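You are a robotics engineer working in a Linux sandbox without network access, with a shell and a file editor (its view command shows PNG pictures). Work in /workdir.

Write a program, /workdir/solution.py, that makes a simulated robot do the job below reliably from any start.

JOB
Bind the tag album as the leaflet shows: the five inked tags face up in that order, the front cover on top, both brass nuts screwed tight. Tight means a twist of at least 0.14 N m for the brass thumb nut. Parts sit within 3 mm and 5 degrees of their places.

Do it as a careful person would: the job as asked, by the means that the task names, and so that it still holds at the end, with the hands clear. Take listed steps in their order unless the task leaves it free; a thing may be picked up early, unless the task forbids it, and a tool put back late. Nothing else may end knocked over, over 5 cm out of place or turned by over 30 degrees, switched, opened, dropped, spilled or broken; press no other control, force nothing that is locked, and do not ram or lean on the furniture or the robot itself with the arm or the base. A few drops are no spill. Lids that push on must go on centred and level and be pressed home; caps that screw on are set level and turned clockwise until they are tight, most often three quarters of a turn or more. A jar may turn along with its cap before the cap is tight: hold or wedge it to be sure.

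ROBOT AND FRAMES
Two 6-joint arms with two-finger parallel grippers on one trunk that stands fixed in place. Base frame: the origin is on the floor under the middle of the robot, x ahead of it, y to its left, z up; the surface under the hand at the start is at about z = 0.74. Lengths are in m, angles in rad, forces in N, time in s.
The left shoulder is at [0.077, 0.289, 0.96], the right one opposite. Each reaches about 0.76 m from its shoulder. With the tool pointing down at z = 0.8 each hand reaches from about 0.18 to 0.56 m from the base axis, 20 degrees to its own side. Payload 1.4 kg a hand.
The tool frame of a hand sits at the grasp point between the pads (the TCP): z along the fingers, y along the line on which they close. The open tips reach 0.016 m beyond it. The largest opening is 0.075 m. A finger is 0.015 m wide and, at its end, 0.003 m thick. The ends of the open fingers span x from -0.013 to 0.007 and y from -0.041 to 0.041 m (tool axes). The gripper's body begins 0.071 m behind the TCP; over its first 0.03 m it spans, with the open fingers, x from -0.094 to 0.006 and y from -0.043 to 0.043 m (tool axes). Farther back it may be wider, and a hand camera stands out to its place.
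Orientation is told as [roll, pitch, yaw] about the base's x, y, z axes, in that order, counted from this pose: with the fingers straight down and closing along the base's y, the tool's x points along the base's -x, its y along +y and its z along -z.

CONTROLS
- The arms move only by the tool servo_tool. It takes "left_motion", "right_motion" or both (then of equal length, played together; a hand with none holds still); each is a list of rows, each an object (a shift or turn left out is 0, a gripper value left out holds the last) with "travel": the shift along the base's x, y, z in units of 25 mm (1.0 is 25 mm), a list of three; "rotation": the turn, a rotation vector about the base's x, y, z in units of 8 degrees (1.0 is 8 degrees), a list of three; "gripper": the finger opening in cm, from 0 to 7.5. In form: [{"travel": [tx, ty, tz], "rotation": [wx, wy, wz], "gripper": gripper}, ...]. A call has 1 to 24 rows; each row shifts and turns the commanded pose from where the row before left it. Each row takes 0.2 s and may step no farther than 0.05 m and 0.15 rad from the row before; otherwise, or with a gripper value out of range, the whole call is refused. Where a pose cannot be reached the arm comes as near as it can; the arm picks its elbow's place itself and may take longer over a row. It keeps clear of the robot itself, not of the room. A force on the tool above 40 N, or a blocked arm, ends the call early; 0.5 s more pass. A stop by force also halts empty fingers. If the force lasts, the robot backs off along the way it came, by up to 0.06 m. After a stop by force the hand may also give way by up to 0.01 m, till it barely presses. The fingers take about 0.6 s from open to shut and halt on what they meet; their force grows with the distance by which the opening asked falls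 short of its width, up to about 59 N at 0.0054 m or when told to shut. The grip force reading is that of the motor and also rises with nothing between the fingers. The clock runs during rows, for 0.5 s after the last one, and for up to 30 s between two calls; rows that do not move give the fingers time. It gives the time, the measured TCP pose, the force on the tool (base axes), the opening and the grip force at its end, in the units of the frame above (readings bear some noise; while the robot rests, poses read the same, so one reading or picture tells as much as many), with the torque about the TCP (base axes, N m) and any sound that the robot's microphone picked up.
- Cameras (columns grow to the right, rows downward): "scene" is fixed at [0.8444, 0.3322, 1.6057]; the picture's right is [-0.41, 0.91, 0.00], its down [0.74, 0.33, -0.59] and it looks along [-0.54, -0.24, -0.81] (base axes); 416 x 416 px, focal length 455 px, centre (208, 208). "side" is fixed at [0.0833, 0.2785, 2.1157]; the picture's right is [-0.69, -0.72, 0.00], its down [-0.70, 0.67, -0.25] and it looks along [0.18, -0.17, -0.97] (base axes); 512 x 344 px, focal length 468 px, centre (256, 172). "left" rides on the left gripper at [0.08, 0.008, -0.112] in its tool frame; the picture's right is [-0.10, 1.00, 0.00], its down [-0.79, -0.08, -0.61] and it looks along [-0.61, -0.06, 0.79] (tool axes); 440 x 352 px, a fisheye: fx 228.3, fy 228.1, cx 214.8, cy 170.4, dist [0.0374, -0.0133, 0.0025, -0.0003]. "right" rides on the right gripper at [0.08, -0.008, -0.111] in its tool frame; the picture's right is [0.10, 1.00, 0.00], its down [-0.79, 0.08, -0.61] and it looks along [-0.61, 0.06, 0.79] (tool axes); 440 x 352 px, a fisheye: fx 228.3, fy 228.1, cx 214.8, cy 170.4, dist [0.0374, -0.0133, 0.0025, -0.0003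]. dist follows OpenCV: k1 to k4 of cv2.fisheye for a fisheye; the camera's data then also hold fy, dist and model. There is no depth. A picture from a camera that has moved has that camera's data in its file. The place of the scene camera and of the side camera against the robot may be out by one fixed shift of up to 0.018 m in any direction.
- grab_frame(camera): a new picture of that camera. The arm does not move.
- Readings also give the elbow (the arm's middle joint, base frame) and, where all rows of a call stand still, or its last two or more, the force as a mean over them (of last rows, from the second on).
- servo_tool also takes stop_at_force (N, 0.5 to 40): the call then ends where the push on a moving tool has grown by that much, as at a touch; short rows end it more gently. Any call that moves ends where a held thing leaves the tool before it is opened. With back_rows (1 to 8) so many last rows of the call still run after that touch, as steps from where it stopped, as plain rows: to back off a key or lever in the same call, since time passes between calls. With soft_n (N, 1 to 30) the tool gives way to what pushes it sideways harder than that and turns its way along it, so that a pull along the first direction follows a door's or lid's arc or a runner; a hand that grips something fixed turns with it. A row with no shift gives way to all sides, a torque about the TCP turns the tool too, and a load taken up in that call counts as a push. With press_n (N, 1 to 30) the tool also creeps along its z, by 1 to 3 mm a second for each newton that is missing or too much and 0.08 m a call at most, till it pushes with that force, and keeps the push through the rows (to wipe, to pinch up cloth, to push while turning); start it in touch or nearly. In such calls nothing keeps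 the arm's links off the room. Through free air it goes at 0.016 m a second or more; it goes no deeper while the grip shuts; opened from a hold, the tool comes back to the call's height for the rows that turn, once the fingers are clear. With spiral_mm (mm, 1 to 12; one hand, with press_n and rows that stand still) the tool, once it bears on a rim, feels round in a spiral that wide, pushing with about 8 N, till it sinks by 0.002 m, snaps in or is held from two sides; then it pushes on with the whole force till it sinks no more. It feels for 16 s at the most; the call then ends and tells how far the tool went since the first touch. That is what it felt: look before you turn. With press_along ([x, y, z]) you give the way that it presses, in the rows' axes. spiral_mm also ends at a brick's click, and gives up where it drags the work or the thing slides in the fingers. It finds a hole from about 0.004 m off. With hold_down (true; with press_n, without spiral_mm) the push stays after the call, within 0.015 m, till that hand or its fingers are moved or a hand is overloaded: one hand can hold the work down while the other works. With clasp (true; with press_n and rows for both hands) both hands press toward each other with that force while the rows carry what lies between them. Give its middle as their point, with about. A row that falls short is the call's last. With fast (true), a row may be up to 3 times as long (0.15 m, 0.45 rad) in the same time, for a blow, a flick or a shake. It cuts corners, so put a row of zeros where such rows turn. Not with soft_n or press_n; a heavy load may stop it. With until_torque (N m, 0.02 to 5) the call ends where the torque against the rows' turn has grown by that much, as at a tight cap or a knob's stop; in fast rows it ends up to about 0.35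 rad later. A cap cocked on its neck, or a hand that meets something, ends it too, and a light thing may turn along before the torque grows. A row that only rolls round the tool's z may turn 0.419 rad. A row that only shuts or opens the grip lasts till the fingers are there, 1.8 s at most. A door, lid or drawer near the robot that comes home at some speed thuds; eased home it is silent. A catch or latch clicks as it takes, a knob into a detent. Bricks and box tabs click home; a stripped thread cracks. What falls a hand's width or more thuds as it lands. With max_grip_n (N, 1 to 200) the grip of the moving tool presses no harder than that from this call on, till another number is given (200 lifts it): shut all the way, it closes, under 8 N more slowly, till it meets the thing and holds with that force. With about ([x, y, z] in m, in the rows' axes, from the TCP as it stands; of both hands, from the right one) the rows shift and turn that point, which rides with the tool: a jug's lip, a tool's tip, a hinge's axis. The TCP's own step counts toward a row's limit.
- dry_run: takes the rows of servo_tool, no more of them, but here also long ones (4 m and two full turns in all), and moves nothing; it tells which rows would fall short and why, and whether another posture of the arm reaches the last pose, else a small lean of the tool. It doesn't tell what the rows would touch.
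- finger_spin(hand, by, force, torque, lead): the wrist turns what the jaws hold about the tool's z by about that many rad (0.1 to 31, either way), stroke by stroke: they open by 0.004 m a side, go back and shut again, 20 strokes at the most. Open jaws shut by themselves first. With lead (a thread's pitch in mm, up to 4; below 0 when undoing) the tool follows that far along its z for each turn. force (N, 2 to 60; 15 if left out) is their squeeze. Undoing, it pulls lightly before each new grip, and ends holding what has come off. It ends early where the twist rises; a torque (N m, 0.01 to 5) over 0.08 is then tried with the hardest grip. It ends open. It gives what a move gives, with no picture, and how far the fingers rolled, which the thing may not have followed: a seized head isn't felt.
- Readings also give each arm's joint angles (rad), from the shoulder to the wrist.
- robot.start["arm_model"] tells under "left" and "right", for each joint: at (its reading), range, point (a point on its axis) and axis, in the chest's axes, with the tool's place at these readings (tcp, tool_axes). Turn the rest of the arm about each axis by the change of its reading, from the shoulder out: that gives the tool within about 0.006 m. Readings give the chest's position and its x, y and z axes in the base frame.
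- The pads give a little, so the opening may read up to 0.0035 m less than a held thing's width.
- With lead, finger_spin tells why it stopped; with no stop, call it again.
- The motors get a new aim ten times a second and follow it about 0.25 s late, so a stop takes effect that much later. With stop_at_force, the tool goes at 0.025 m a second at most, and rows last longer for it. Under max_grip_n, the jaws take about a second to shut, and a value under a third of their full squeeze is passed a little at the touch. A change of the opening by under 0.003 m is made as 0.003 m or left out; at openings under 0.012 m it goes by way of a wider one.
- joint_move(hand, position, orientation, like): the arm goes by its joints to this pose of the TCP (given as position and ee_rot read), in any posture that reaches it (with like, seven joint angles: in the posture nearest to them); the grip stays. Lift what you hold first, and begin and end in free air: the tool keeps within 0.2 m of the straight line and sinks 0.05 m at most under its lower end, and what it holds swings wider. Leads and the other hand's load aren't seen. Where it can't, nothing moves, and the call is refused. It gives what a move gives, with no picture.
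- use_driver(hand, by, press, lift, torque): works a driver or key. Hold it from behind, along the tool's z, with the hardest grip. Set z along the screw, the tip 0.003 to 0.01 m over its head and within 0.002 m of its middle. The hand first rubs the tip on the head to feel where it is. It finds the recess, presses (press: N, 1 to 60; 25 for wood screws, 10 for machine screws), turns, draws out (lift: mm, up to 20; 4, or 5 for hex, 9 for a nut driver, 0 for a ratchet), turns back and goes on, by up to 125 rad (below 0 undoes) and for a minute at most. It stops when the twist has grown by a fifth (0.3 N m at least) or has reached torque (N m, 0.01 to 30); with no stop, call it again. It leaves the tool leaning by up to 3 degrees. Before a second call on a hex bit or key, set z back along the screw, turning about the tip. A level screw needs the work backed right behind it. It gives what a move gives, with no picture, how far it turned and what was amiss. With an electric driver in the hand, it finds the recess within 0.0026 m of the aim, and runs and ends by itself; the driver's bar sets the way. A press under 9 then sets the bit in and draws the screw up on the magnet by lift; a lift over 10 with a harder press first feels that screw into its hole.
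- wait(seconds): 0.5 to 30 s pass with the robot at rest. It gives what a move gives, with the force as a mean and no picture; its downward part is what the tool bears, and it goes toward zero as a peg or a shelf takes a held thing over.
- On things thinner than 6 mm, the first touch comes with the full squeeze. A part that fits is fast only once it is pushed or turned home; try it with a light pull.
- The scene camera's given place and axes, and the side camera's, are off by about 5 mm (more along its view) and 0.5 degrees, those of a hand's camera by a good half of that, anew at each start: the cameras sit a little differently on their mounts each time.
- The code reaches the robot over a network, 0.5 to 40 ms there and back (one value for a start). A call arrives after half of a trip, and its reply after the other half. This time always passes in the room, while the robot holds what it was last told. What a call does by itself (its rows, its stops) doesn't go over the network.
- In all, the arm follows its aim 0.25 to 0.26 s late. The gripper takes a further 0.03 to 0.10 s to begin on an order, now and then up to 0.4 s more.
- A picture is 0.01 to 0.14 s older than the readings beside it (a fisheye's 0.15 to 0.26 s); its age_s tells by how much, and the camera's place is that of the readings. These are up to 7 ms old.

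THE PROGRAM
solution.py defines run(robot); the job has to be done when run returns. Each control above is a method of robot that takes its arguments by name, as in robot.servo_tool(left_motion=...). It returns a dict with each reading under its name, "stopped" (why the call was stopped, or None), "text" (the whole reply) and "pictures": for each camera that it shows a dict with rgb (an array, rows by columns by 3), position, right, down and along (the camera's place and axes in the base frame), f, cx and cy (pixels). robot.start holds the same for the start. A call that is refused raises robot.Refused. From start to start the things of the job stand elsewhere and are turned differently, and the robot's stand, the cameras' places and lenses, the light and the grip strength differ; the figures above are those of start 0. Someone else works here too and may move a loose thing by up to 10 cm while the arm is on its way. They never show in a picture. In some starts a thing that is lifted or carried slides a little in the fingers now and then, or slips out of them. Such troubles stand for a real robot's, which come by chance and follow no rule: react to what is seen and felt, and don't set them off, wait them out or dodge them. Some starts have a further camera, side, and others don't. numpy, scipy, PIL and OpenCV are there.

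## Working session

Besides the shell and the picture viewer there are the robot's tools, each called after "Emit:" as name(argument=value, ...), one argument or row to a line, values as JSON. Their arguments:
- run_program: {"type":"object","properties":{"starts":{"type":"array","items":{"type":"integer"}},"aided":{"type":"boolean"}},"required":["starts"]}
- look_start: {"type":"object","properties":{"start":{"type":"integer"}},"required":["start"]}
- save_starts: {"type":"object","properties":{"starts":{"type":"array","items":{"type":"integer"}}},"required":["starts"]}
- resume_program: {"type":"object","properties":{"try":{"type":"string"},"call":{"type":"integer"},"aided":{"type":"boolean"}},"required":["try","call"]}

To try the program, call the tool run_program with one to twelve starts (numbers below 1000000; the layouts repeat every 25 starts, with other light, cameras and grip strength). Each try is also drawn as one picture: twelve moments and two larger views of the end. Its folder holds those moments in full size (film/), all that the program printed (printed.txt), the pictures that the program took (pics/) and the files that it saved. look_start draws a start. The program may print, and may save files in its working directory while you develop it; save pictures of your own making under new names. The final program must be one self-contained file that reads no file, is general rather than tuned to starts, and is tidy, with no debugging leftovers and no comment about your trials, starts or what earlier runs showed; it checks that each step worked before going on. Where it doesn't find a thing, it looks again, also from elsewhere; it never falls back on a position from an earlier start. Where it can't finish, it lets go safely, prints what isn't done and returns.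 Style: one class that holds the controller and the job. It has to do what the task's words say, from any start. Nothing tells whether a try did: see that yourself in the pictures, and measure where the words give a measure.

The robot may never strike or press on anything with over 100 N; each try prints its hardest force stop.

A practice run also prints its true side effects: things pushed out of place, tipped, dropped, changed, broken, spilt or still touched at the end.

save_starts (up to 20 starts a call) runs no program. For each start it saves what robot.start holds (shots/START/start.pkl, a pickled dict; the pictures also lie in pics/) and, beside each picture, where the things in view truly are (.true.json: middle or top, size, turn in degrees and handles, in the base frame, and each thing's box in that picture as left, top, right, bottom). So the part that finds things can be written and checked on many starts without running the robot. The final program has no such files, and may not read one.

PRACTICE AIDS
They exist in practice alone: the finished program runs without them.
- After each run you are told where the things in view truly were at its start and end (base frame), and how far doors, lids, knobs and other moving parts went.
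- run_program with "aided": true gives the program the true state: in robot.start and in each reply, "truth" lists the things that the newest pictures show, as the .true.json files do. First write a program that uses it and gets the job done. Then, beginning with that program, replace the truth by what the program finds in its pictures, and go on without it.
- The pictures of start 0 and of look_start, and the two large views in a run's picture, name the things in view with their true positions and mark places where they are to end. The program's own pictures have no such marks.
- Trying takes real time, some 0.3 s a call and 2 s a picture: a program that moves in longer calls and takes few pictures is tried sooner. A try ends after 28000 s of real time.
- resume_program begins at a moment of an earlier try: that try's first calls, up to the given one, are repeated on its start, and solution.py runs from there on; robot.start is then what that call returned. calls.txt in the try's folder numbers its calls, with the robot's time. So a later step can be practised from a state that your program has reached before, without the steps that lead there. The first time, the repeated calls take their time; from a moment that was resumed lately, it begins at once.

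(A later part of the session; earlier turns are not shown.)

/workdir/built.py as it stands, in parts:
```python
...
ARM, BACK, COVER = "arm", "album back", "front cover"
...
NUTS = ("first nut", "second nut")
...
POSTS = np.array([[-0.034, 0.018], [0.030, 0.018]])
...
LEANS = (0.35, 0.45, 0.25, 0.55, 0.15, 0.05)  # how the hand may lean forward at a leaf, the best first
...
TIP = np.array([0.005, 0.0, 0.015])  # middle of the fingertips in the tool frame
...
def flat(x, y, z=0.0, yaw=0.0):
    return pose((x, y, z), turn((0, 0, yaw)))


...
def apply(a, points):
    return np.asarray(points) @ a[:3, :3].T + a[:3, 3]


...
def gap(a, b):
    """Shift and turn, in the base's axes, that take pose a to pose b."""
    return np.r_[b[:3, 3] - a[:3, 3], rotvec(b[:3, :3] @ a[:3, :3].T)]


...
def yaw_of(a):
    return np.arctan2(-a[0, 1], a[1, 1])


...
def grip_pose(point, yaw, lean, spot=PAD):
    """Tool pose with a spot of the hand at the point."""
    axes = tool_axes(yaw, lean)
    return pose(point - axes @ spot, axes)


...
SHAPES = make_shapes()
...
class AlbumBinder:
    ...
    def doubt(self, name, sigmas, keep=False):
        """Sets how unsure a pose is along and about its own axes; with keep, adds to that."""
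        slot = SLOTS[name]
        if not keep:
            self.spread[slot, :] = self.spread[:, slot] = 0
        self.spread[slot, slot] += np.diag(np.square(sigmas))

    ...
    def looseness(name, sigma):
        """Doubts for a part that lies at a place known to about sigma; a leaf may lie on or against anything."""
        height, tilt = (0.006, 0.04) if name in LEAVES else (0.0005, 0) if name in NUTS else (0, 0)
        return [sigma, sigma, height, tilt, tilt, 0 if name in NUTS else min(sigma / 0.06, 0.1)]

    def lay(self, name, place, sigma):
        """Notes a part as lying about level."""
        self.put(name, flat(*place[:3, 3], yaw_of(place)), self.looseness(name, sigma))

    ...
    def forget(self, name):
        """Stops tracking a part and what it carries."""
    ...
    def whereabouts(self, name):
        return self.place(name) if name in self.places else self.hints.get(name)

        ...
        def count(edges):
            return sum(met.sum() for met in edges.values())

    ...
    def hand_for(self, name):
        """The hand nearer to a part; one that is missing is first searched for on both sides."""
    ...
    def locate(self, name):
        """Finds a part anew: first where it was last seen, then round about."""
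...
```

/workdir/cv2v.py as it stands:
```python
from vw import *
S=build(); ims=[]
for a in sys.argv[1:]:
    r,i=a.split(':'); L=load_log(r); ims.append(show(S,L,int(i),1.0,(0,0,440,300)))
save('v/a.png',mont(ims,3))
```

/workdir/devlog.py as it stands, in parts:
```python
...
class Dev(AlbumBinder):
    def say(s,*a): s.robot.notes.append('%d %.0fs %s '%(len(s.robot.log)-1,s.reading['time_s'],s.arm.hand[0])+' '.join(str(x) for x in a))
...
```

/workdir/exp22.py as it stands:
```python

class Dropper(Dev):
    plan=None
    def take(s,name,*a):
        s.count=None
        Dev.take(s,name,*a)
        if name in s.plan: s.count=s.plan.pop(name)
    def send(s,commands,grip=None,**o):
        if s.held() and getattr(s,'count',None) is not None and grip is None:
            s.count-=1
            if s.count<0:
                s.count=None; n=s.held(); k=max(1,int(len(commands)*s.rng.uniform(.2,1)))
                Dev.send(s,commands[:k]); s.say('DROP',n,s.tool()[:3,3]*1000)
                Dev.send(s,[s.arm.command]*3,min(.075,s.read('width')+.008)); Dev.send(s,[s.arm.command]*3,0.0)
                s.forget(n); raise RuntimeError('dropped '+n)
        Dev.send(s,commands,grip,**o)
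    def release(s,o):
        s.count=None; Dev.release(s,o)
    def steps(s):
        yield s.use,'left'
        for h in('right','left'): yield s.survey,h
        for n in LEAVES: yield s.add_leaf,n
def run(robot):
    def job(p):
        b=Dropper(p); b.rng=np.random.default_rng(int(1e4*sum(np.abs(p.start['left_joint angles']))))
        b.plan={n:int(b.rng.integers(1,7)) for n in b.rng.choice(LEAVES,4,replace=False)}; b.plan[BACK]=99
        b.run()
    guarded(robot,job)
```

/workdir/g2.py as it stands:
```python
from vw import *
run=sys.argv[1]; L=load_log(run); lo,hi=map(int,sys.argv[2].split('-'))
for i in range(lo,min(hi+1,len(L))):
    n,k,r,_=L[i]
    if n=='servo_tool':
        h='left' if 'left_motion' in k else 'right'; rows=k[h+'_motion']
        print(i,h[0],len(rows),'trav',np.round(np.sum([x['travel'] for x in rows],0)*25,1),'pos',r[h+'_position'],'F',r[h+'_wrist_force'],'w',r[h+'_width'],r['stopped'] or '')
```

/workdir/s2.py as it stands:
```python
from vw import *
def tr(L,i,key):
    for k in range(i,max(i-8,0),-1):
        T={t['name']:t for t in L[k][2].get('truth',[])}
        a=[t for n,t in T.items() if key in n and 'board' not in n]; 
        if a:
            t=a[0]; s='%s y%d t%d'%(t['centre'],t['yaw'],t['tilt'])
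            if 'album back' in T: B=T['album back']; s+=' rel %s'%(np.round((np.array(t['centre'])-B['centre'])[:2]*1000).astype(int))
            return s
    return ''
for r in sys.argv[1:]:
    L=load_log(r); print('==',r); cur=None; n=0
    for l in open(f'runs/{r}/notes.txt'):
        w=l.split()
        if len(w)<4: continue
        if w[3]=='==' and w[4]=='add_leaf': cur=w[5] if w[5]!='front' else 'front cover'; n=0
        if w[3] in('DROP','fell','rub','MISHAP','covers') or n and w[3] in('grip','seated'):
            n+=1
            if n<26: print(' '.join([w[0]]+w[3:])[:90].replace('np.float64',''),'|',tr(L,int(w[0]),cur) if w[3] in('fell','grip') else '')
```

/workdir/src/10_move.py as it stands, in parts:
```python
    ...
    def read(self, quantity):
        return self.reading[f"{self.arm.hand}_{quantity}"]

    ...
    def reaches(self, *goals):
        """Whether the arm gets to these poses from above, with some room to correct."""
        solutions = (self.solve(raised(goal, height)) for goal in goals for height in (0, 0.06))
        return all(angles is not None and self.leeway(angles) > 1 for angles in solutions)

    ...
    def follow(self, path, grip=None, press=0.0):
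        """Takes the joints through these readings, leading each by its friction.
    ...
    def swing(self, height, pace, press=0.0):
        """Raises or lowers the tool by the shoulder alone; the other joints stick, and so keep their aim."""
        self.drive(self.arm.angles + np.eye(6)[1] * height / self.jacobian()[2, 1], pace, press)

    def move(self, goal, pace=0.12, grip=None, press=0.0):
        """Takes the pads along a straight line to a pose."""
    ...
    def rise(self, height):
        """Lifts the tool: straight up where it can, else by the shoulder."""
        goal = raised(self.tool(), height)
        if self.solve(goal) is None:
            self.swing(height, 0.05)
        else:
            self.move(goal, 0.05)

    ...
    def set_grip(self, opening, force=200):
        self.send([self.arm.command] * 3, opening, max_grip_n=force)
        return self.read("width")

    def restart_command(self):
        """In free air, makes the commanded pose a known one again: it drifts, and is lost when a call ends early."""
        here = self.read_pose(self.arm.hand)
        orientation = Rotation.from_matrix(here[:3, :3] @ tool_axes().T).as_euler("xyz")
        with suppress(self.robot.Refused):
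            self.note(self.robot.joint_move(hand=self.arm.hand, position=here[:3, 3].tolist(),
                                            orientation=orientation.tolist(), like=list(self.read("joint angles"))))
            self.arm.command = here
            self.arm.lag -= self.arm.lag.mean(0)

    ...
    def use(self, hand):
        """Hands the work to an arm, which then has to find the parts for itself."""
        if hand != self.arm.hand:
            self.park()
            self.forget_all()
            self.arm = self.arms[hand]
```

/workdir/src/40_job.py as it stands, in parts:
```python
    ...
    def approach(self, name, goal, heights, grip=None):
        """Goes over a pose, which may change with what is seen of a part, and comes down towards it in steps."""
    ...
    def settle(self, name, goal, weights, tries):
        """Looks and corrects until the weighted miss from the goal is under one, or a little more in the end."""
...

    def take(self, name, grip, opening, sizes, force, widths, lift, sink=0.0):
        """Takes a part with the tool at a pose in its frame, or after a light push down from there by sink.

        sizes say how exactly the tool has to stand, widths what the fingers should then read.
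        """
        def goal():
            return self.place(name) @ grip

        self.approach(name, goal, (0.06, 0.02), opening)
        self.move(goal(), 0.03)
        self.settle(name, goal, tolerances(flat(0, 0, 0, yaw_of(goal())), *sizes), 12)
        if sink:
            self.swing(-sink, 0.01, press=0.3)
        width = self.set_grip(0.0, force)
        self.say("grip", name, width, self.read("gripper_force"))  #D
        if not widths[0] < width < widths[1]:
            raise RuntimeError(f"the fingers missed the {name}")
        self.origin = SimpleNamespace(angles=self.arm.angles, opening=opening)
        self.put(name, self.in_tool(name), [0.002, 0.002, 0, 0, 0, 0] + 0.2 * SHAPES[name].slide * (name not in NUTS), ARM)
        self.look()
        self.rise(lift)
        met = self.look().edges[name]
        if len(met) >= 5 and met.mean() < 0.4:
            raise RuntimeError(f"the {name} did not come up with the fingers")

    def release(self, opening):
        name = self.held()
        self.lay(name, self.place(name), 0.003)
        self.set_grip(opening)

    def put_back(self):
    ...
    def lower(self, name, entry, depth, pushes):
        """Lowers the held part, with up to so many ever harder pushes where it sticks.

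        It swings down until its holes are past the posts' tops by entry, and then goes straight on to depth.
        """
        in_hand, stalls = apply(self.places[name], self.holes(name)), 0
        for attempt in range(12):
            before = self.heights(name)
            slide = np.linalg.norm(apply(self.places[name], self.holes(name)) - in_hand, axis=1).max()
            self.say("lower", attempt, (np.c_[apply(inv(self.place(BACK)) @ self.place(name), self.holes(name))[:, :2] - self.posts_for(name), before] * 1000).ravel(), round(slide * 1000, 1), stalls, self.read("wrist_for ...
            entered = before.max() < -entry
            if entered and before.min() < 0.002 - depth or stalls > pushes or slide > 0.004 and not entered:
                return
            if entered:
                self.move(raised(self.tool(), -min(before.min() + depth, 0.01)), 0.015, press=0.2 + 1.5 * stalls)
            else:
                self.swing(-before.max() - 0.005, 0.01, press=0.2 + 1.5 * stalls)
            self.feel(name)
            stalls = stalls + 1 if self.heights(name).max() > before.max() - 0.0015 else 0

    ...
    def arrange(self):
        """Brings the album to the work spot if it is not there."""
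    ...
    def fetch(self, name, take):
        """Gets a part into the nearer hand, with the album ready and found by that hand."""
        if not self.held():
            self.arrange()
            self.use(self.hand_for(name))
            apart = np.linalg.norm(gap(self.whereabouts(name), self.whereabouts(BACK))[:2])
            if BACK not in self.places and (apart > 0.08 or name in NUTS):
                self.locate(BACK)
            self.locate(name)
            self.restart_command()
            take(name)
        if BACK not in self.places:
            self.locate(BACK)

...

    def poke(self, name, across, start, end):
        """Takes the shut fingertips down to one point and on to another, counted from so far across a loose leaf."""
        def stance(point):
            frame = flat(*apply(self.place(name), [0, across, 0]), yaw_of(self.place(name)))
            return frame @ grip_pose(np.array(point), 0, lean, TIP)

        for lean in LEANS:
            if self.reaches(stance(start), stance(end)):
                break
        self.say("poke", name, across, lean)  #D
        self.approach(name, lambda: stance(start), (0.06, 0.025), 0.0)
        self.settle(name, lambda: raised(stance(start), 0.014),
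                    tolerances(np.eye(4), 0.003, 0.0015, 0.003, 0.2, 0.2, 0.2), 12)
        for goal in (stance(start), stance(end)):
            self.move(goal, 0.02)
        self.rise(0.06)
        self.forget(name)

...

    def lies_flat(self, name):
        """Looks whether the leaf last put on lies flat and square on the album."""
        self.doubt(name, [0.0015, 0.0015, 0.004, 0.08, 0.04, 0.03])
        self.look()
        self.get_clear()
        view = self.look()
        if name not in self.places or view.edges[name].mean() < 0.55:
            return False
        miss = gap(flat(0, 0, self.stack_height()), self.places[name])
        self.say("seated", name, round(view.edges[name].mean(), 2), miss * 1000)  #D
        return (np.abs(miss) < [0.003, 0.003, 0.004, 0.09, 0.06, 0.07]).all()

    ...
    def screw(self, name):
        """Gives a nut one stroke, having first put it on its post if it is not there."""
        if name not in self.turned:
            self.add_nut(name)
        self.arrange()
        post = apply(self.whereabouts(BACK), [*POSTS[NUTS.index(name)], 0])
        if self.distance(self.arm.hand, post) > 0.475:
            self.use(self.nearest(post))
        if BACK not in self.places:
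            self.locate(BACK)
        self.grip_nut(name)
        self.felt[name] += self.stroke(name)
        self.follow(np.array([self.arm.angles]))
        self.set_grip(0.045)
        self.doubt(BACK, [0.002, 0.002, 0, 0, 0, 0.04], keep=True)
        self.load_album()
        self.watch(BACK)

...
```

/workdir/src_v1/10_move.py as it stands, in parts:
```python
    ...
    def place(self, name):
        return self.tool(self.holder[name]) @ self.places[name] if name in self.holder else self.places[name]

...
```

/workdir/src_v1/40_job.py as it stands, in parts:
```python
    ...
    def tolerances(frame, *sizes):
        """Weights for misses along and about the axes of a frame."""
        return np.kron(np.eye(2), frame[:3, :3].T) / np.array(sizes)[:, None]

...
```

View /workdir/v/a.png

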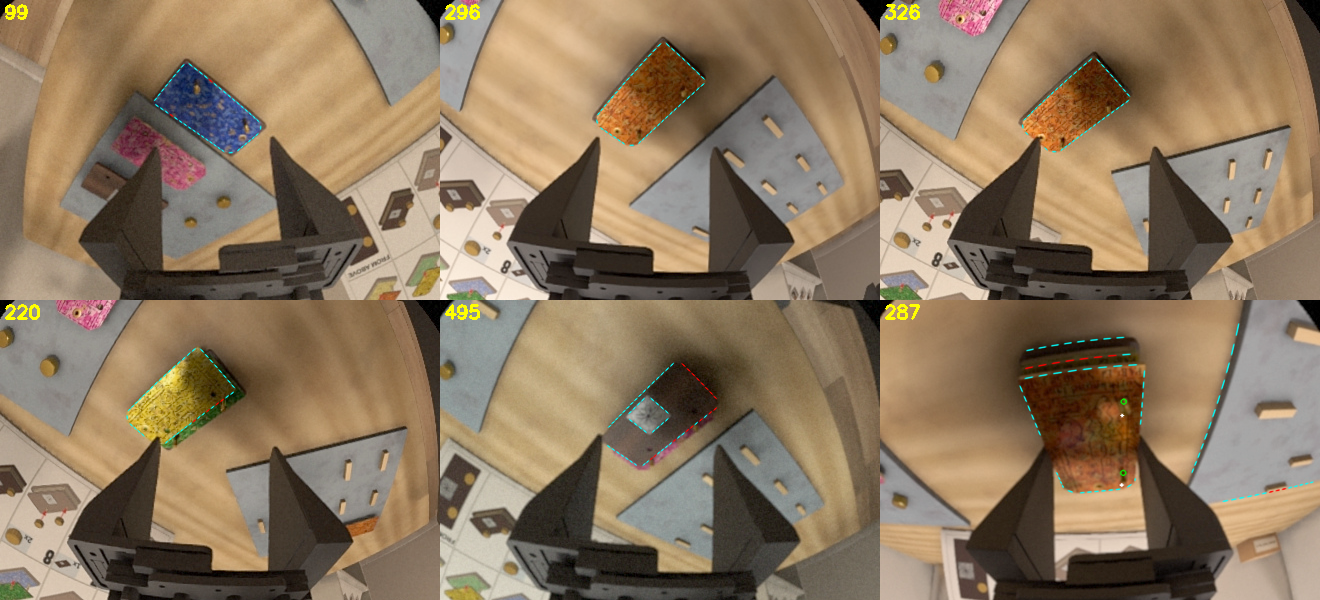

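```bash
cd /workdir && cp -r src src_v7 && python - <<'E'
import re
p='src/40_job.py'; s=open(p).read()
def rep(a,b):
    global s
    assert s.count(a)==1,(s.count(a),a); s=s.replace(a,b)
def between(a,b,new):
    global s
    i=s.index(a); j=s.index(b,i); s=s[:i]+new+s[j:]
between('    def take(self, name, grip','        self.say("grip", name, width','''    def pinch(self, name, goal, opening, sizes, force, sink):
        """Shuts the fingers at a pose by a part, or after a light push down from there by sink; gives their width.

        sizes say how exactly the tool has to stand.
        """
        self.approach(name, goal, (0.06, 0.02), opening)
        self.move(goal(), 0.03)
        self.settle(name, goal, tolerances(flat(0, 0, 0, yaw_of(goal())), *sizes), 12)
        if sink:
            self.swing(-sink, 0.01, press=0.3)
        return self.set_grip(0.0, force)

    def take(self, name, grip, opening, sizes, force, widths, lift, sink=0.0):
        """Takes and lifts a part by a grip given in its frame; the fingers should then read between the widths."""
        width = self.pinch(name, lambda: self.place(name) @ grip, opening, sizes, force, sink)
''')
rep('''        self.lay(name, self.place(name), 0.003)
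        self.set_grip(opening)
''','''        self.lay(name, self.place(name), 0.003)
        self.let_go(opening)
''')
rep('''        self.follow(np.array([self.arm.angles]))
        self.set_grip(0.045)
''','''        self.let_go(0.045)
''')
rep('''            if entered and before.min() < 0.002 - depth or stalls > pushes or slide > 0.004 and not entered:
                return
''','''            deep = before.min() < 0.002 - depth or stalls and before.max() < -min(depth - 0.003, 0.008)
            if stalls > pushes or (deep if entered else slide > 0.004):
                return
''')
rep('''            self.arrange()
            self.use(self.hand_for(name))
            apart = np.linalg.norm(gap(self.whereabouts(name), self.whereabouts(BACK))[:2])
            if BACK not in self.places and (apart > 0.08 or name in NUTS):
                self.locate(BACK)
''','''            in_the_way = self.fell_by_album(name)
            if not in_the_way:
                self.arrange()
            self.use(self.hand_for(name))
            if BACK not in self.places and not in_the_way:
                self.locate(BACK)
''')
between('    def poke(self','    def lies_flat','''    def fell_by_album(self, name):
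        leaf, album = self.whereabouts(name), self.whereabouts(BACK)
        return name in self.handled and album is not None and np.linalg.norm(gap(album, leaf)[:2]) < 0.1

    def stance(self, name, spot):
        """A level frame at a spot of a loose leaf."""
        return flat(*apply(self.place(name), [*spot, 0]), yaw_of(self.place(name)))

    def shove(self, name):
        """Pushes a leaf that leans off its prop, with the shut fingertips at its upper edge."""
        side = np.sign(self.place(name)[2, 1])

        def at(out, height):
            edge = self.stance(name, (0, side * SHAPES[name].width / 2))
            return edge @ grip_pose(np.array([0, side * out, height]), 0, lean, TIP)

        for lean in LEANS:
            if self.reaches(at(0.012, -0.009), at(-0.018, -0.011)):
                break
        self.say("shove", name, side, lean)  #D
        self.approach(name, lambda: at(0.012, -0.009), (0.06, 0.025), 0.0)
        self.settle(name, lambda: at(0.012, 0.005), tolerances(np.eye(4), 0.003, 0.0015, 0.003, 0.2, 0.2, 0.2), 12)
        for goal in (at(0.012, -0.009), at(-0.018, -0.011)):
            self.move(goal, 0.02)
        self.rise(0.06)
        self.forget(name)

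    def post_in(self, name, hole):
        """Sets the fingertips down on a loose leaf before and behind a hole, and feels whether a post stands in it."""
        for lean, roll in product((0.15, 0.3, 0.45), (-np.pi / 2, np.pi / 2)):
            grip = grip_pose(np.array([0, 0, 0.008]), roll, lean)
            if self.reaches(self.stance(name, hole) @ grip):
                sizes = (0.002, 0.003, 0.002, 0.05, 0.08, 0.1)
                width = self.pinch(name, lambda: self.stance(name, hole) @ grip, 0.025, sizes, 20, 0.008)
                self.say("post", hole, lean, roll, width, self.read("wrist_force"))  #D
                self.let_go(0.025)
                self.rise(0.03)
                self.doubt(name, self.looseness(name, 0.003), keep=True)
                return width > 0.0012
        return False

    def fell_home(self, name):
        """Sees to a leaf that is loose again until it can be taken; tells whether it is on the posts instead."""
        for attempt in range(6):
            self.use(self.hand_for(name))
            self.locate(name)
            level = abs(self.place(name)[2, 1]) < 0.26
            self.say("fell", name, self.fell_by_album(name), self.place(name)[2, :2] * 100, self.place(name)[:3, 3] * 1000)  #D
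            if self.fell_by_album(name) and (level or attempt % 3 == 2) and all(self.post_in(name, at) for at in POSTS):
                return True
            if level:
                return False
            self.shove(name)
        raise RuntimeError(f"the {name} does not lie level")

''')
rep('''        leaf, album = self.whereabouts(name), self.whereabouts(BACK)
        return name in self.handled and album is not None and np.linalg.norm(gap(album, leaf)[:2]) < 0.1
''','''        leaf, album = self.whereabouts(name), self.whereabouts(BACK)
        return (name in self.handled and leaf is not None and album is not None
                and np.linalg.norm(gap(album, leaf)[:2]) < 0.1)
''')
open(p,'w').write(s)
p='src/10_move.py'; s=open(p).read()
rep('''    def restart_command(self):''','''    def let_go(self, opening):
        """Stops bearing down, and only then opens the fingers."""
        self.follow(np.array([self.arm.angles]))
        self.set_grip(opening)

    def restart_command(self):''')
open(p,'w').write(s)
E
sed -i "s/('DROP','fell','rub','MISHAP','covers')/('DROP','fell','MISHAP','post')/" s2.py
export OMP_NUM_THREADS=1; python mk.py exp22.py && python -c "import solution"
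```

```text
(no output)
```

Emit:
run_program(
  starts=[3,11,12,13,16,1,20,22],
  aided=true,
)

```text
start 3: the program ran to its end; ended at 751 s after 581 calls; force stops 0; side effects: none; picture: runs/037_start3/film.png
truly, at the start (base frame, m): album back middle [0.485, 0.03, 0.755], turned -139.0 degrees; blue album tag middle [0.35, 0.269, 0.757], turned -92.0 degrees; green album tag middle [0.488, 0.263, 0.757], turned -92.0 degrees; yellow album tag middle [0.346, 0.183, 0.757], turned -92.0 degrees; orange album tag middle [0.353, 0.355, 0.757], turned -92.0 degrees; pink album tag middle [0.365, -0.101, 0.757], turned -96.0 degrees; album front cover middle [0.355, -0.186, 0.758], turned -96.0 degrees; brass thumb nut middle [0.475, -0.119, 0.754], turned 84.0 degrees; brass thumb nut middle [0.468, -0.188, 0.754], turned 84.0 degrees; album tag board middle [0.412, 0.267, 0.748], turned -92.0 degrees; album cover board middle [0.417, -0.193, 0.748], turned -96.0 degrees; album leaflet middle [0.736, 0.136, 0.873], turned -96.0 degrees
truly, at the end (base frame, m): album back middle [0.374, 0.034, 0.755], turned -87.0 degrees; blue album tag middle [0.375, 0.034, 0.747], turned -87.0 degrees; green album tag middle [0.375, 0.034, 0.749], turned -87.0 degrees; yellow album tag middle [0.375, 0.034, 0.752], turned -87.0 degrees; orange album tag middle [0.375, 0.035, 0.754], turned -87.0 degrees; pink album tag middle [0.374, 0.035, 0.756], turned -87.0 degrees; album front cover middle [0.374, 0.035, 0.76], turned -87.0 degrees; brass thumb nut middle [0.475, -0.119, 0.754], turned 84.0 degrees; brass thumb nut middle [0.468, -0.188, 0.754], turned 84.0 degrees; album tag board middle [0.412, 0.267, 0.748], turned -92.0 degrees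; album cover board middle [0.417, -0.193, 0.748], turned -96.0 degrees
Mishap: dropped blue tag.
Mishap: the hand does not come to rest at the blue tag.
Mishap: dropped yellow tag.
Mishap: dropped orange tag.
Mishap: dropped front cover.
Not done: first nut, second nut.
calls 582 pictures 241 cpu 29

start 11: the program ran to its end; ended at 852 s after 565 calls; force stops 0; side effects: none; picture: runs/037_start11/film.png
truly, at the start (base frame, m): album back middle [0.465, -0.083, 0.755], turned 97.0 degrees; blue album tag middle [0.342, 0.143, 0.757], turned -88.0 degrees; green album tag middle [0.48, 0.149, 0.757], turned -88.0 degrees; yellow album tag middle [0.346, 0.057, 0.757], turned -88.0 degrees; orange album tag middle [0.338, 0.229, 0.757], turned -88.0 degrees; pink album tag middle [0.348, -0.285, 0.757], turned -94.0 degrees; album front cover middle [0.342, -0.371, 0.758], turned -94.0 degrees; brass thumb nut middle [0.446, -0.294, 0.754], turned 54.0 degrees; brass thumb nut middle [0.455, -0.368, 0.754], turned 86.0 degrees; album cover board middle [0.404, -0.375, 0.748], turned -94.0 degrees; album tag board middle [0.404, 0.146, 0.748], turned -88.0 degrees; album leaflet middle [0.699, -0.141, 0.873], turned -102.0 degrees
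truly, at the end (base frame, m): album back middle [0.391, -0.067, 0.755], turned -93.0 degrees; blue album tag middle [0.392, -0.066, 0.747], turned -93.0 degrees; green album tag middle [0.397, -0.096, 0.749], turned -90.0 degrees; yellow album tag middle [0.391, -0.122, 0.746], turned -93.0 degrees; orange album tag middle [0.335, -0.015, 0.749], turned -70.0 degrees; pink album tag middle [0.404, 0.03, 0.754], turned -66.0 degrees; album front cover middle [0.342, -0.371, 0.758], turned -94.0 degrees; brass thumb nut middle [0.446, -0.294, 0.754], turned 54.0 degrees; brass thumb nut middle [0.455, -0.368, 0.754], turned 86.0 degrees; album cover board middle [0.404, -0.375, 0.748], turned -94.0 degrees; album tag board middle [0.404, 0.146, 0.748], turned -88.0 degrees; album leaflet middle [0.699, -0.141, 0.873], turned -102.0 degrees
Mishap: dropped green tag.
Mishap: dropped yellow tag.
Mishap: dropped pink tag.
Mishap: the album back is no longer where it was.
Mishap: the album back is no longer where it was.
Mishap: the album back is no longer where it was.
Mishap: the album back is no longer where it was.
Mishap: the album back is no longer where it was.
Mishap: the album back is no longer where it was.
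Mishap: the album back is no longer where it was.
Mishap: the album back is no longer where it was.
Mishap: the right arm stopped early (stopped in row 12 (right hand): the held thing left the tool; the commanded pose is now the measured one).
Not done: pink tag, front cover, first nut, second nut.
calls 566 pictures 219 cpu 41

start 12: the program ran to its end; ended at 715 s after 527 calls; force stops 0; side effects: none; picture: runs/037_start12/film.png
truly, at the start (base frame, m): album back middle [0.46, -0.042, 0.755], turned 89.0 degrees; blue album tag middle [0.342, 0.168, 0.757], turned -86.0 degrees; green album tag middle [0.479, 0.177, 0.757], turned -86.0 degrees; yellow album tag middle [0.347, 0.082, 0.757], turned -86.0 degrees; orange album tag middle [0.336, 0.253, 0.757], turned -86.0 degrees; pink album tag middle [0.35, -0.239, 0.757], turned -89.0 degrees; album front cover middle [0.351, -0.325, 0.758], turned -89.0 degrees; brass thumb nut middle [0.473, -0.26, 0.754], turned 125.0 degrees; brass thumb nut middle [0.467, -0.3, 0.754], turned 167.0 degrees; album cover board middle [0.413, -0.324, 0.748], turned -89.0 degrees; album tag board middle [0.403, 0.172, 0.748], turned -86.0 degrees; album leaflet middle [0.689, -0.032, 0.873], turned -89.0 degrees
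truly, at the end (base frame, m): album back middle [0.384, -0.044, 0.755], turned -91.0 degrees; blue album tag middle [0.383, -0.044, 0.747], turned -91.0 degrees; green album tag middle [0.383, -0.044, 0.749], turned -91.0 degrees; yellow album tag middle [0.383, -0.043, 0.752], turned -91.0 degrees; orange album tag middle [0.383, -0.044, 0.754], turned -91.0 degrees; pink album tag middle [0.383, -0.044, 0.756], turned -91.0 degrees; album front cover middle [0.383, -0.043, 0.76], turned -91.0 degrees; brass thumb nut middle [0.473, -0.26, 0.754], turned 125.0 degrees; brass thumb nut middle [0.467, -0.3, 0.754], turned 167.0 degrees; album cover board middle [0.413, -0.324, 0.748], turned -89.0 degrees; album tag board middle [0.404, 0.172, 0.748], turned -86.0 degrees
Mishap: dropped blue tag.
Mishap: dropped orange tag.
Mishap: the left arm stopped early (stopped in row 4 (left hand): the held thing left the tool; the commanded pose is now the measured one).
Mishap: dropped pink tag.
Mishap: the right arm stopped early (stopped in row 6 (right hand): the held thing left the tool; the commanded pose is now the measured one).
Mishap: dropped front cover.
Not done: first nut, second nut.
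calls 528 pictures 210 cpu 30

start 13: the program ran to its end; ended at 772 s after 548 calls; force stops 0; side effects: none; picture: runs/037_start13/film.png
truly, at the start (base frame, m): album back middle [0.465, -0.056, 0.755], turned 58.0 degrees; blue album tag middle [0.401, 0.201, 0.757], turned -107.0 degrees; green album tag middle [0.533, 0.161, 0.757], turned -107.0 degrees; yellow album tag middle [0.376, 0.118, 0.757], turned -107.0 degrees; orange album tag middle [0.426, 0.283, 0.757], turned -107.0 degrees; pink album tag middle [0.439, -0.218, 0.757], turned -100.0 degrees; album front cover middle [0.423, -0.303, 0.758], turned -100.0 degrees; brass thumb nut middle [0.562, -0.264, 0.754], turned 156.0 degrees; brass thumb nut middle [0.535, -0.313, 0.754], turned 80.0 degrees; album cover board middle [0.484, -0.314, 0.748], turned -100.0 degrees; album tag board middle [0.46, 0.183, 0.748], turned -107.0 degrees
truly, at the end (base frame, m): album back middle [0.379, -0.017, 0.755], turned -91.0 degrees; blue album tag middle [0.38, -0.017, 0.747], turned -91.0 degrees; green album tag middle [0.38, -0.017, 0.749], turned -91.0 degrees; yellow album tag middle [0.38, -0.017, 0.752], turned -91.0 degrees; orange album tag middle [0.38, -0.018, 0.754], turned -91.0 degrees; pink album tag middle [0.38, -0.017, 0.756], turned -91.0 degrees; album front cover middle [0.38, -0.017, 0.76], turned -91.0 degrees; brass thumb nut middle [0.562, -0.264, 0.754], turned 156.0 degrees; brass thumb nut middle [0.535, -0.313, 0.754], turned 80.0 degrees; album cover board middle [0.484, -0.314, 0.748], turned -100.0 degrees; album tag board middle [0.46, 0.183, 0.748], turned -107.0 degrees
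Mishap: dropped green tag.
Mishap: dropped orange tag.
Mishap: dropped pink tag.
Mishap: the album back is no longer where it was.
Mishap: the album back is no longer where it was.
Mishap: dropped front cover.
Not done: first nut, second nut.
calls 549 pictures 220 cpu 33

start 16: the program ran to its end; ended at 1020 s after 808 calls; force stops 0; side effects: none; picture: runs/037_start16/film.png
truly, at the start (base frame, m): album back middle [0.314, -0.032, 0.755], turned -13.0 degrees; blue album tag middle [0.298, 0.26, 0.757], turned -116.0 degrees; green album tag middle [0.421, 0.198, 0.757], turned -116.0 degrees; yellow album tag middle [0.259, 0.183, 0.757], turned -116.0 degrees; orange album tag middle [0.336, 0.337, 0.757], turned -116.0 degrees; pink album tag middle [0.32, -0.182, 0.757], turned -86.0 degrees; album front cover middle [0.327, -0.268, 0.758], turned -86.0 degrees; brass thumb nut middle [0.432, -0.18, 0.754], turned 94.0 degrees; brass thumb nut middle [0.437, -0.25, 0.754], turned 94.0 degrees; album tag board middle [0.353, 0.232, 0.748], turned -116.0 degrees; album cover board middle [0.388, -0.264, 0.748], turned -86.0 degrees; album leaflet middle [0.661, -0.107, 0.873], turned -95.0 degrees
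truly, at the end (base frame, m): album back middle [0.376, -0.008, 0.755], turned -87.0 degrees; blue album tag middle [0.377, -0.007, 0.747], turned -87.0 degrees; green album tag middle [0.377, -0.007, 0.75], turned -87.0 degrees; yellow album tag middle [0.377, -0.007, 0.752], turned -87.0 degrees; orange album tag middle [0.376, -0.008, 0.754], turned -87.0 degrees; pink album tag middle [0.376, -0.008, 0.757], turned -87.0 degrees; album front cover middle [0.352, -0.105, 0.742], turned -87.0 degrees; brass thumb nut middle [0.44, -0.179, 0.754], turned 93.0 degrees; brass thumb nut middle [0.444, -0.249, 0.754], turned 93.0 degrees; album tag board middle [0.353, 0.232, 0.748], turned -116.0 degrees; album cover board middle [0.394, -0.262, 0.748], turned -87.0 degrees; album leaflet middle [0.661, -0.107, 0.873], turned -95.0 degrees
Mishap: dropped green tag.
Mishap: dropped yellow tag.
Mishap: dropped orange tag.
Mishap: dropped front cover.
Mishap: the hand does not come to rest at the front cover.
Mishap: the hand does not come to rest at the front cover.
Mishap: the hand does not come to rest at the front cover.
Mishap: the hand does not come to rest at the front cover.
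Mishap: the hand does not come to rest at the front cover.
Mishap: the hand does not come to rest at the front cover.
Mishap: the hand does not come to rest at the front cover.
Mishap: the hand does not come to rest at the front cover.
Mishap: the hand does not come to rest at the front cover.
Not done: front cover, first nut, second nut.
calls 809 pictures 341 cpu 55

start 1: the program ran to its end; ended at 567 s after 427 calls; force stops 0; side effects: none; picture: runs/037_start1/film.png
truly, at the start (base frame, m): album back middle [0.489, 0.073, 0.755], turned -8.0 degrees; blue album tag middle [0.488, 0.315, 0.757], turned -90.0 degrees; green album tag middle [0.626, 0.315, 0.757], turned -90.0 degrees; yellow album tag middle [0.488, 0.229, 0.757], turned -90.0 degrees; orange album tag middle [0.488, 0.401, 0.757], turned -90.0 degrees; pink album tag middle [0.491, -0.118, 0.757], turned -79.0 degrees; album front cover middle [0.508, -0.202, 0.758], turned -79.0 degrees; brass thumb nut middle [0.602, -0.102, 0.754], turned 101.0 degrees; brass thumb nut middle [0.616, -0.171, 0.754], turned 101.0 degrees; album tag board middle [0.55, 0.315, 0.748], turned -90.0 degrees; album cover board middle [0.569, -0.19, 0.748], turned -79.0 degrees
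truly, at the end (base frame, m): album back middle [0.418, 0.075, 0.755], turned -90.0 degrees; blue album tag middle [0.417, 0.075, 0.747], turned -90.0 degrees; green album tag middle [0.417, 0.075, 0.749], turned -90.0 degrees; yellow album tag middle [0.417, 0.076, 0.752], turned -90.0 degrees; orange album tag middle [0.417, 0.076, 0.754], turned -90.0 degrees; pink album tag middle [0.417, 0.075, 0.756], turned -90.0 degrees; album front cover middle [0.417, 0.076, 0.76], turned -90.0 degrees; brass thumb nut middle [0.602, -0.102, 0.754], turned 101.0 degrees; brass thumb nut middle [0.616, -0.171, 0.754], turned 101.0 degrees; album tag board middle [0.55, 0.315, 0.748], turned -90.0 degrees; album cover board middle [0.569, -0.19, 0.748], turned -79.0 degrees
Mishap: dropped green tag.
Mishap: dropped orange tag.
Mishap: dropped pink tag.
Mishap: dropped front cover.
Not done: first nut, second nut.
calls 428 pictures 176 cpu 25

start 20: the program ran to its end; ended at 733 s after 540 calls; force stops 0; side effects: none; picture: runs/037_start20/film.png
truly, at the start (base frame, m): album back middle [0.41, 0.115, 0.755], turned -127.0 degrees; blue album tag middle [0.33, 0.339, 0.757], turned -93.0 degrees; green album tag middle [0.468, 0.332, 0.757], turned -93.0 degrees; yellow album tag middle [0.326, 0.254, 0.757], turned -93.0 degrees; orange album tag middle [0.335, 0.425, 0.757], turned -93.0 degrees; pink album tag middle [0.321, -0.069, 0.757], turned -94.0 degrees; album front cover middle [0.316, -0.155, 0.758], turned -94.0 degrees; brass thumb nut middle [0.433, -0.082, 0.754], turned 86.0 degrees; brass thumb nut middle [0.437, -0.155, 0.754], turned 123.0 degrees; album tag board middle [0.392, 0.336, 0.748], turned -93.0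 degrees; album cover board middle [0.378, -0.158, 0.748], turned -94.0 degrees; album leaflet middle [0.67, 0.184, 0.873], turned -92.0 degrees
truly, at the end (base frame, m): album back middle [0.368, 0.039, 0.755], turned -81.0 degrees; blue album tag middle [0.368, 0.039, 0.747], turned -81.0 degrees; green album tag middle [0.368, 0.039, 0.749], turned -81.0 degrees; yellow album tag middle [0.368, 0.039, 0.752], turned -81.0 degrees; orange album tag middle [0.368, 0.039, 0.754], turned -81.0 degrees; pink album tag middle [0.368, 0.039, 0.756], turned -81.0 degrees; album front cover middle [0.367, 0.04, 0.76], turned -81.0 degrees; brass thumb nut middle [0.432, -0.083, 0.754], turned 87.0 degrees; brass thumb nut middle [0.437, -0.157, 0.754], turned 123.0 degrees; album tag board middle [0.392, 0.336, 0.748], turned -93.0 degrees; album cover board middle [0.378, -0.16, 0.748], turned -93.0 degrees; album leaflet middle [0.67, 0.184, 0.873], turned -92.0 degrees
Mishap: dropped blue tag.
Mishap: dropped green tag.
Mishap: dropped pink tag.
Mishap: dropped front cover.
Mishap: the left arm stopped early (stopped in row 6 (left hand): the held thing left the tool; the commanded pose is now the measured one).
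Not done: first nut, second nut.
calls 541 pictures 217 cpu 30

start 22: the program ran to its end; ended at 997 s after 752 calls; force stops 0; side effects: none; picture: runs/037_start22/film.png
truly, at the start (base frame, m): album back middle [0.52, 0.007, 0.755], turned 87.0 degrees; blue album tag middle [0.419, 0.263, 0.757], turned -88.0 degrees; green album tag middle [0.556, 0.267, 0.757], turned -88.0 degrees; yellow album tag middle [0.421, 0.177, 0.757], turned -88.0 degrees; orange album tag middle [0.416, 0.349, 0.757], turned -88.0 degrees; pink album tag middle [0.395, -0.147, 0.757], turned -85.0 degrees; album front cover middle [0.402, -0.232, 0.758], turned -85.0 degrees; brass thumb nut middle [0.496, -0.148, 0.754], turned -101.0 degrees; brass thumb nut middle [0.513, -0.213, 0.754], turned 95.0 degrees; album tag board middle [0.481, 0.265, 0.748], turned -88.0 degrees; album cover board middle [0.464, -0.227, 0.748], turned -85.0 degrees
truly, at the end (base frame, m): album back middle [0.388, 0.009, 0.755], turned -89.0 degrees; blue album tag middle [0.392, -0.005, 0.747], turned -92.0 degrees; green album tag middle [0.387, -0.005, 0.75], turned -91.0 degrees; yellow album tag middle [0.388, -0.005, 0.752], turned -90.0 degrees; orange album tag middle [0.384, 0.096, 0.741], turned -84.0 degrees; pink album tag middle [0.395, -0.147, 0.757], turned -85.0 degrees; album front cover middle [0.402, -0.232, 0.758], turned -85.0 degrees; brass thumb nut middle [0.496, -0.148, 0.754], turned -101.0 degrees; brass thumb nut middle [0.513, -0.213, 0.754], turned 95.0 degrees; album cover board middle [0.464, -0.227, 0.748], turned -85.0 degrees; album tag board middle [0.491, 0.267, 0.748], turned -86.0 degrees
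Mishap: dropped blue tag.
Mishap: dropped green tag.
Mishap: dropped orange tag.
Mishap: the hand does not come to rest at the orange tag.
Mishap: the hand does not come to rest at the orange tag.
Mishap: the hand does not come to rest at the orange tag.
Mishap: the hand does not come to rest at the orange tag.
Mishap: the hand does not come to rest at the orange tag.
Mishap: the hand does not come to rest at the orange tag.
Mishap: the hand does not come to rest at the orange tag.
Mishap: the hand does not come to rest at the orange tag.
Mishap: the hand does not come to rest at the orange tag.
Not done: orange tag, pink tag, front cover, first nut, second nut.
calls 753 pictures 303 cpu 39
```

```bash
cd /workdir && export OMP_NUM_THREADS=1 && python s2.py 037_start11 | cut -c1-150 | head -22;  python s2.py 037_start22 | cut -c1-150 | head -30; python s2.py 037_start16 | cut -c1-150 | grep -A9 "DROP front"; grep -h " post " runs/037_*/notes.txt | awk '{print $(NF-3)}' | sort | uniq -c
```

```text
== 037_start11
109 DROP green tag [390.1 -58.4 821.9] | 
111 MISHAP dropped green tag | 
116 fell green tag True [ 1. 46.7] [383.6 -69.9 760.4] | [0.394, -0.067, 0.763] y-91 t31 rel [5 2]
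128 fell green tag True [-1.2 -2.5] [381.1 -89.6 752.8] | [0.394, -0.084, 0.75] y-90 t0 rel [  5 -15]
136 post [-0. 0.] 0.15 1.5707963267948966 0.0026 [-3.2, -3.0, 6.5] | 
147 post [0. 0.] 0.15 1.5707963267948966 0.0023 [-1.7, -1.5, 5.7] | 
153 seated green tag 1.0 [ -0.3 -1.3 -2.4 -24.7 16.8 3.2] | 
180 DROP yellow tag [397.5 -88.5 787.2] | 
182 MISHAP dropped yellow tag | 
188 fell yellow tag True [-0.2 -4.7] [378.2 -95.2 757.2] | [0.398, -0.086, 0.752] y-92 t0 rel [  8 -17]
196 post [-0. 0.] 0.15 1.5707963267948966 0.0006 [-2.6, -1.9, 5.6] | 
213 grip yellow tag 0.0532 14.6 | [0.398, -0.087, 0.752] y-92 t0 rel [  8 -18]
234 seated yellow tag 0.83 [ 0.8 -0. 2.8 0.9 -0.4 18.6] | 
302 DROP pink tag [388.9 -96.2 822.3] | 
304 MISHAP dropped pink tag | 
308 fell pink tag True [0.4 1.5] [ 387.9 -102.2 758.5] | [0.39, -0.09, 0.757] y-91 t0 rel [  0 -21]
316 post [-0. 0.] 0.15 1.5707963267948966 0.0 [-2.0, -1.7, 4.6] | 
333 grip pink tag 0.0536 14.6 | [0.39, -0.092, 0.756] y-91 t0 rel [  0 -23]
347 MISHAP the album back is no longer where it was | 
358 MISHAP the album back is no longer where it was | 
367 fell pink tag True [ 0.6 -1. ] [ 381.9 -107.7 758.3] | [0.385, -0.094, 0.757] y-90 t0 rel [ -5 -25]
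== 037_start22
104 DROP blue tag [364.3 -20.6 822.3] | 
106 MISHAP dropped blue tag | 
111 fell blue tag True [ 1.5 47.6] [375.4 -7.1 759. ] | [0.376, -0.012, 0.761] y-90 t32 rel [-6  0]
123 fell blue tag True [0.3 5.1] [376.2 -19.8 750.7] | [0.379, -0.025, 0.747] y-93 t0 rel [ -3 -13]
131 post [-0. 0.] 0.15 1.5707963267948966 0.0035 [-1.7, -1.1, 5.9] | 
142 post [0. 0.] 0.15 1.5707963267948966 0.0032 [-3.0, -2.7, 4.4] | 
148 seated blue tag 0.96 [ -0.6 -0.6 -1.4 21.3 29.1 -32.3] | 
173 DROP green tag [359.6 -40.5 797.9] | 
175 MISHAP dropped green tag | 
181 fell green tag True [-3.3 0.8] [366.2 -25.4 753.9] | [0.378, -0.024, 0.75] y-90 t0 rel [  0 -14]
189 post [-0. 0.] 0.15 1.5707963267948966 0.0032 [-3.2, -2.5, 5.6] | 
200 post [0. 0.] 0.15 1.5707963267948966 0.0032 [-2.4, -1.9, 5.7] | 
206 seated green tag 0.98 [-1. 0.1 -0. 0.2 0.4 -6.8] | 
273 DROP orange tag [378.4 97.1 815.5] | 
275 MISHAP dropped orange tag | 
280 fell orange tag False [-0.9 2. ] [362.6 97.2 752.3] | [0.383, 0.097, 0.741] y-85 t0 rel [  9 105]
314 MISHAP the hand does not come to rest at the orange tag | 
319 fell orange tag False [-1.5 3.3] [362.7 99. 752.6] | [0.383, 0.097, 0.741] y-85 t0 rel [  9 105]
353 MISHAP the hand does not come to rest at the orange tag | 
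358 fell orange tag False [-1.7 2.7] [360.8 99.1 752.2] | [0.383, 0.097, 0.741] y-85 t0 rel [  9 105]
368 grip album back 0.0032 57.1 | [0.383, 0.097, 0.741] y-85 t0 rel [  0 111]
421 MISHAP the hand does not come to rest at the orange tag | 
426 fell orange tag True [-1.4 3.2] [362.7 98.9 752.1] | [0.383, 0.097, 0.741] y-85 t0 rel [-5 88]
438 post [-0. 0.] 0.15 -1.5707963267948966 0.0 [-2.8, 2.0, 11.0] | 
474 MISHAP the hand does not come to rest at the orange tag | 
480 fell orange tag True [-1.4 2.8] [362.7 99.1 752.5] | [0.383, 0.097, 0.741] y-85 t0 rel [-5 88]
492 post [-0. 0.] 0.15 -1.5707963267948966 0.0 [-2.6, 0.5, 12.0] | 
528 MISHAP the hand does not come to rest at the orange tag | 
534 fell orange tag True [-1.8 3.7] [362.8 99. 752.6] | [0.383, 0.097, 0.741] y-85 t0 rel [-5 88]
451 DROP front cover [ 361. -127.2 819.1] | 
453 MISHAP dropped front cover | 
458 fell front cover False [-4.3 -2. ] [ 337.5 -135.4 753.7] | [0.352, -0.106, 0.742] y-86 t0 rel [-24 -98]
492 MISHAP the hand does not come to rest at the front cover | 
497 fell front cover False [-4.5 -3.6] [ 333.7 -139. 752.3] | [0.352, -0.106, 0.742] y-86 t0 rel [-24 -98]
531 MISHAP the hand does not come to rest at the front cover | 
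536 fell front cover False [-4.1 -3.5] [ 333.7 -139. 751.7] | [0.352, -0.106, 0.742] y-86 t0 rel [-24 -98]
570 MISHAP the hand does not come to rest at the front cover | 
575 fell front cover False [-3.8 -3.4] [ 333.7 -139. 751.7] | [0.352, -0.106, 0.742] y-86 t0 rel [-24 -98]
609 MISHAP the hand does not come to rest at the front cover | 
     21 0.0
      1 0.0006
      1 0.0009
      1 0.0023
      1 0.0026
      4 0.0032
      1 0.0033
      1 0.0034
      5 0.0035
     14 0.0036
      4 0.0037
      4 0.0038
      2 0.004
```

```bash
cd /workdir && export OMP_NUM_THREADS=1 && awk '$1>=280 && $1<=314' runs/037_start22/notes.txt | grep -v " try " | cut -c1-150; awk '$1>=458 && $1<=492' runs/037_start16/notes.txt | grep -v " try " | cut -c1-150; python g2.py 037_start22 284-296 | cut -c1-150; python cv2v.py 037_start22:280 037_start22:287 037_start22:291 037_start22:299 037_start16:465 037_start16:477
```

```text
280 410s l fell orange tag False [-0.9  2. ] [362.6  97.2 752.3]
284 416s l refit album back 38 38 53
285 417s l leaf grip 0 0.35 -0.003
287 420s l refit album back 53 51 74
289 422s l refit album back 37 43 66
291 424s l refit album back 43 41 62
291 424s l settle 0 3.53 [ 1.3 -0.6 -4.1 -8.2 -3.2  4.1]
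293 426s l refit album back 43 41 62
293 426s l settle 1 3.49 [ 1.2 -0.7 -4.1 -6.8 -3.5  3.2]
295 428s l refit album back 42 40 62
295 428s l settle 2 3.45 [ 1.2 -0.7 -4.  -5.8 -2.7  2.6]
297 430s l refit album back 45 43 62
297 430s l settle 3 3.43 [ 1.1 -0.7 -4.  -5.5 -1.9  0.7]
299 432s l refit album back 43 43 62
299 432s l settle 4 3.39 [ 1.  -0.7 -4.  -6.  -1.6  0.5]
301 433s l refit album back 44 41 62
301 433s l settle 5 3.39 [ 1.  -0.6 -4.  -6.5 -1.2  0.4]
303 435s l refit album back 44 40 63
303 435s l settle 6 3.31 [  0.9  -0.6  -3.8 -10.3   1.    0.3]
305 438s l refit album back 43 40 63
305 438s l settle 7 3.38 [ 0.9 -0.6 -4.  -5.8  9.4  0.9]
307 439s l refit album back 42 39 63
307 439s l settle 8 3.37 [ 0.9 -0.6 -3.9 -7.6 10.9 -0.4]
309 441s l refit album back 42 41 61
309 441s l settle 9 3.27 [  0.8  -0.4  -3.7 -14.3  14.3   0.5]
311 443s l refit album back 42 39 62
311 443s l settle 10 3.26 [  0.9  -0.3  -3.5 -17.8   8.1  10.5]
313 445s l refit album back 40 38 61
313 445s l settle 11 3.25 [  0.6  -0.4  -3.7 -13.6  16.9   2.3]
314 447s l MISHAP the hand does not come to rest at the orange tag
458 611s r signs 16
458 611s r signs 16
458 611s r signs 16
458 611s r signs 15
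458 611s r signs 4
458 611s r signs 1
458 611s r signs 5
458 611s r signs 3
458 611s r fell front cover False [-4.3 -2. ] [ 337.5 -135.4  753.7]
462 617s r signs 16
462 617s r signs 16
462 617s r signs 16
462 617s r signs 12
462 617s r signs 4
462 617s r signs 3
462 617s r signs 5
462 617s r signs 5
463 619s r leaf grip 0 0.35 -0.003
469 626s r settle 0 2.44 [  4.6   2.3  -1.2  12.3 -20.5   3. ]
471 628s r settle 1 2.37 [  4.6   2.3  -1.2  11.3 -17.5   0.8]
473 630s r settle 2 2.35 [  4.7   2.3  -1.2   9.9 -15.   -2.6]
475 632s r settle 3 2.34 [  4.7   2.3  -1.2   9.4 -15.   -3.1]
477 633s r settle 4 2.28 [  4.6   2.3  -1.2   9.3 -14.8  -3.4]
479 635s r settle 5 2.28 [  4.6   2.3  -1.2   9.3 -14.7  -3.6]
481 637s r settle 6 2.24 [  4.4   2.2  -1.2   9.2 -14.7  -4.2]
483 639s r settle 7 2.25 [  4.4   2.2  -1.2   9.3 -14.7  -4.4]
485 640s r settle 8 2.21 [  4.3   2.2  -1.1   9.7 -13.5  -4.5]
487 642s r settle 9 2.2 [  4.2   2.2  -1.1  10.1 -13.2  -4.4]
489 644s r settle 10 2.2 [  4.1   2.2  -1.1  10.4 -13.   -4.8]
491 646s r settle 11 2.17 [  4.    2.2  -1.1  10.4 -13.3  -4.9]
492 648s r MISHAP the hand does not come to rest at the front cover
286 l 13 trav [ 10.9  -4.4 -36.1] pos [0.3825, 0.1092, 0.8153] F [1.6, -0.8, 0.1] w 0.0651 
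288 l 7 trav [  1.9  -2.7 -45. ] pos [0.3832, 0.1073, 0.7668] F [-1.1, 0.5, -0.8] w 0.0651 
290 l 7 trav [  0.2  -0.1 -16.6] pos [0.3842, 0.1075, 0.7589] F [0.0, 0.0, 5.0] w 0.0651 
292 l 6 trav [ 0.7  0.9 -0.7] pos [0.3846, 0.1078, 0.7589] F [-2.4, 1.2, 5.1] w 0.0651 
294 l 6 trav [-0.2 -0.6 -0.7] pos [0.3845, 0.1076, 0.7589] F [-1.9, 1.0, 5.8] w 0.0651 
296 l 6 trav [ 0.1 -0.1 -0.8] pos [0.3845, 0.1074, 0.7589] F [-2.2, 0.7, 6.5] w 0.0651 
```

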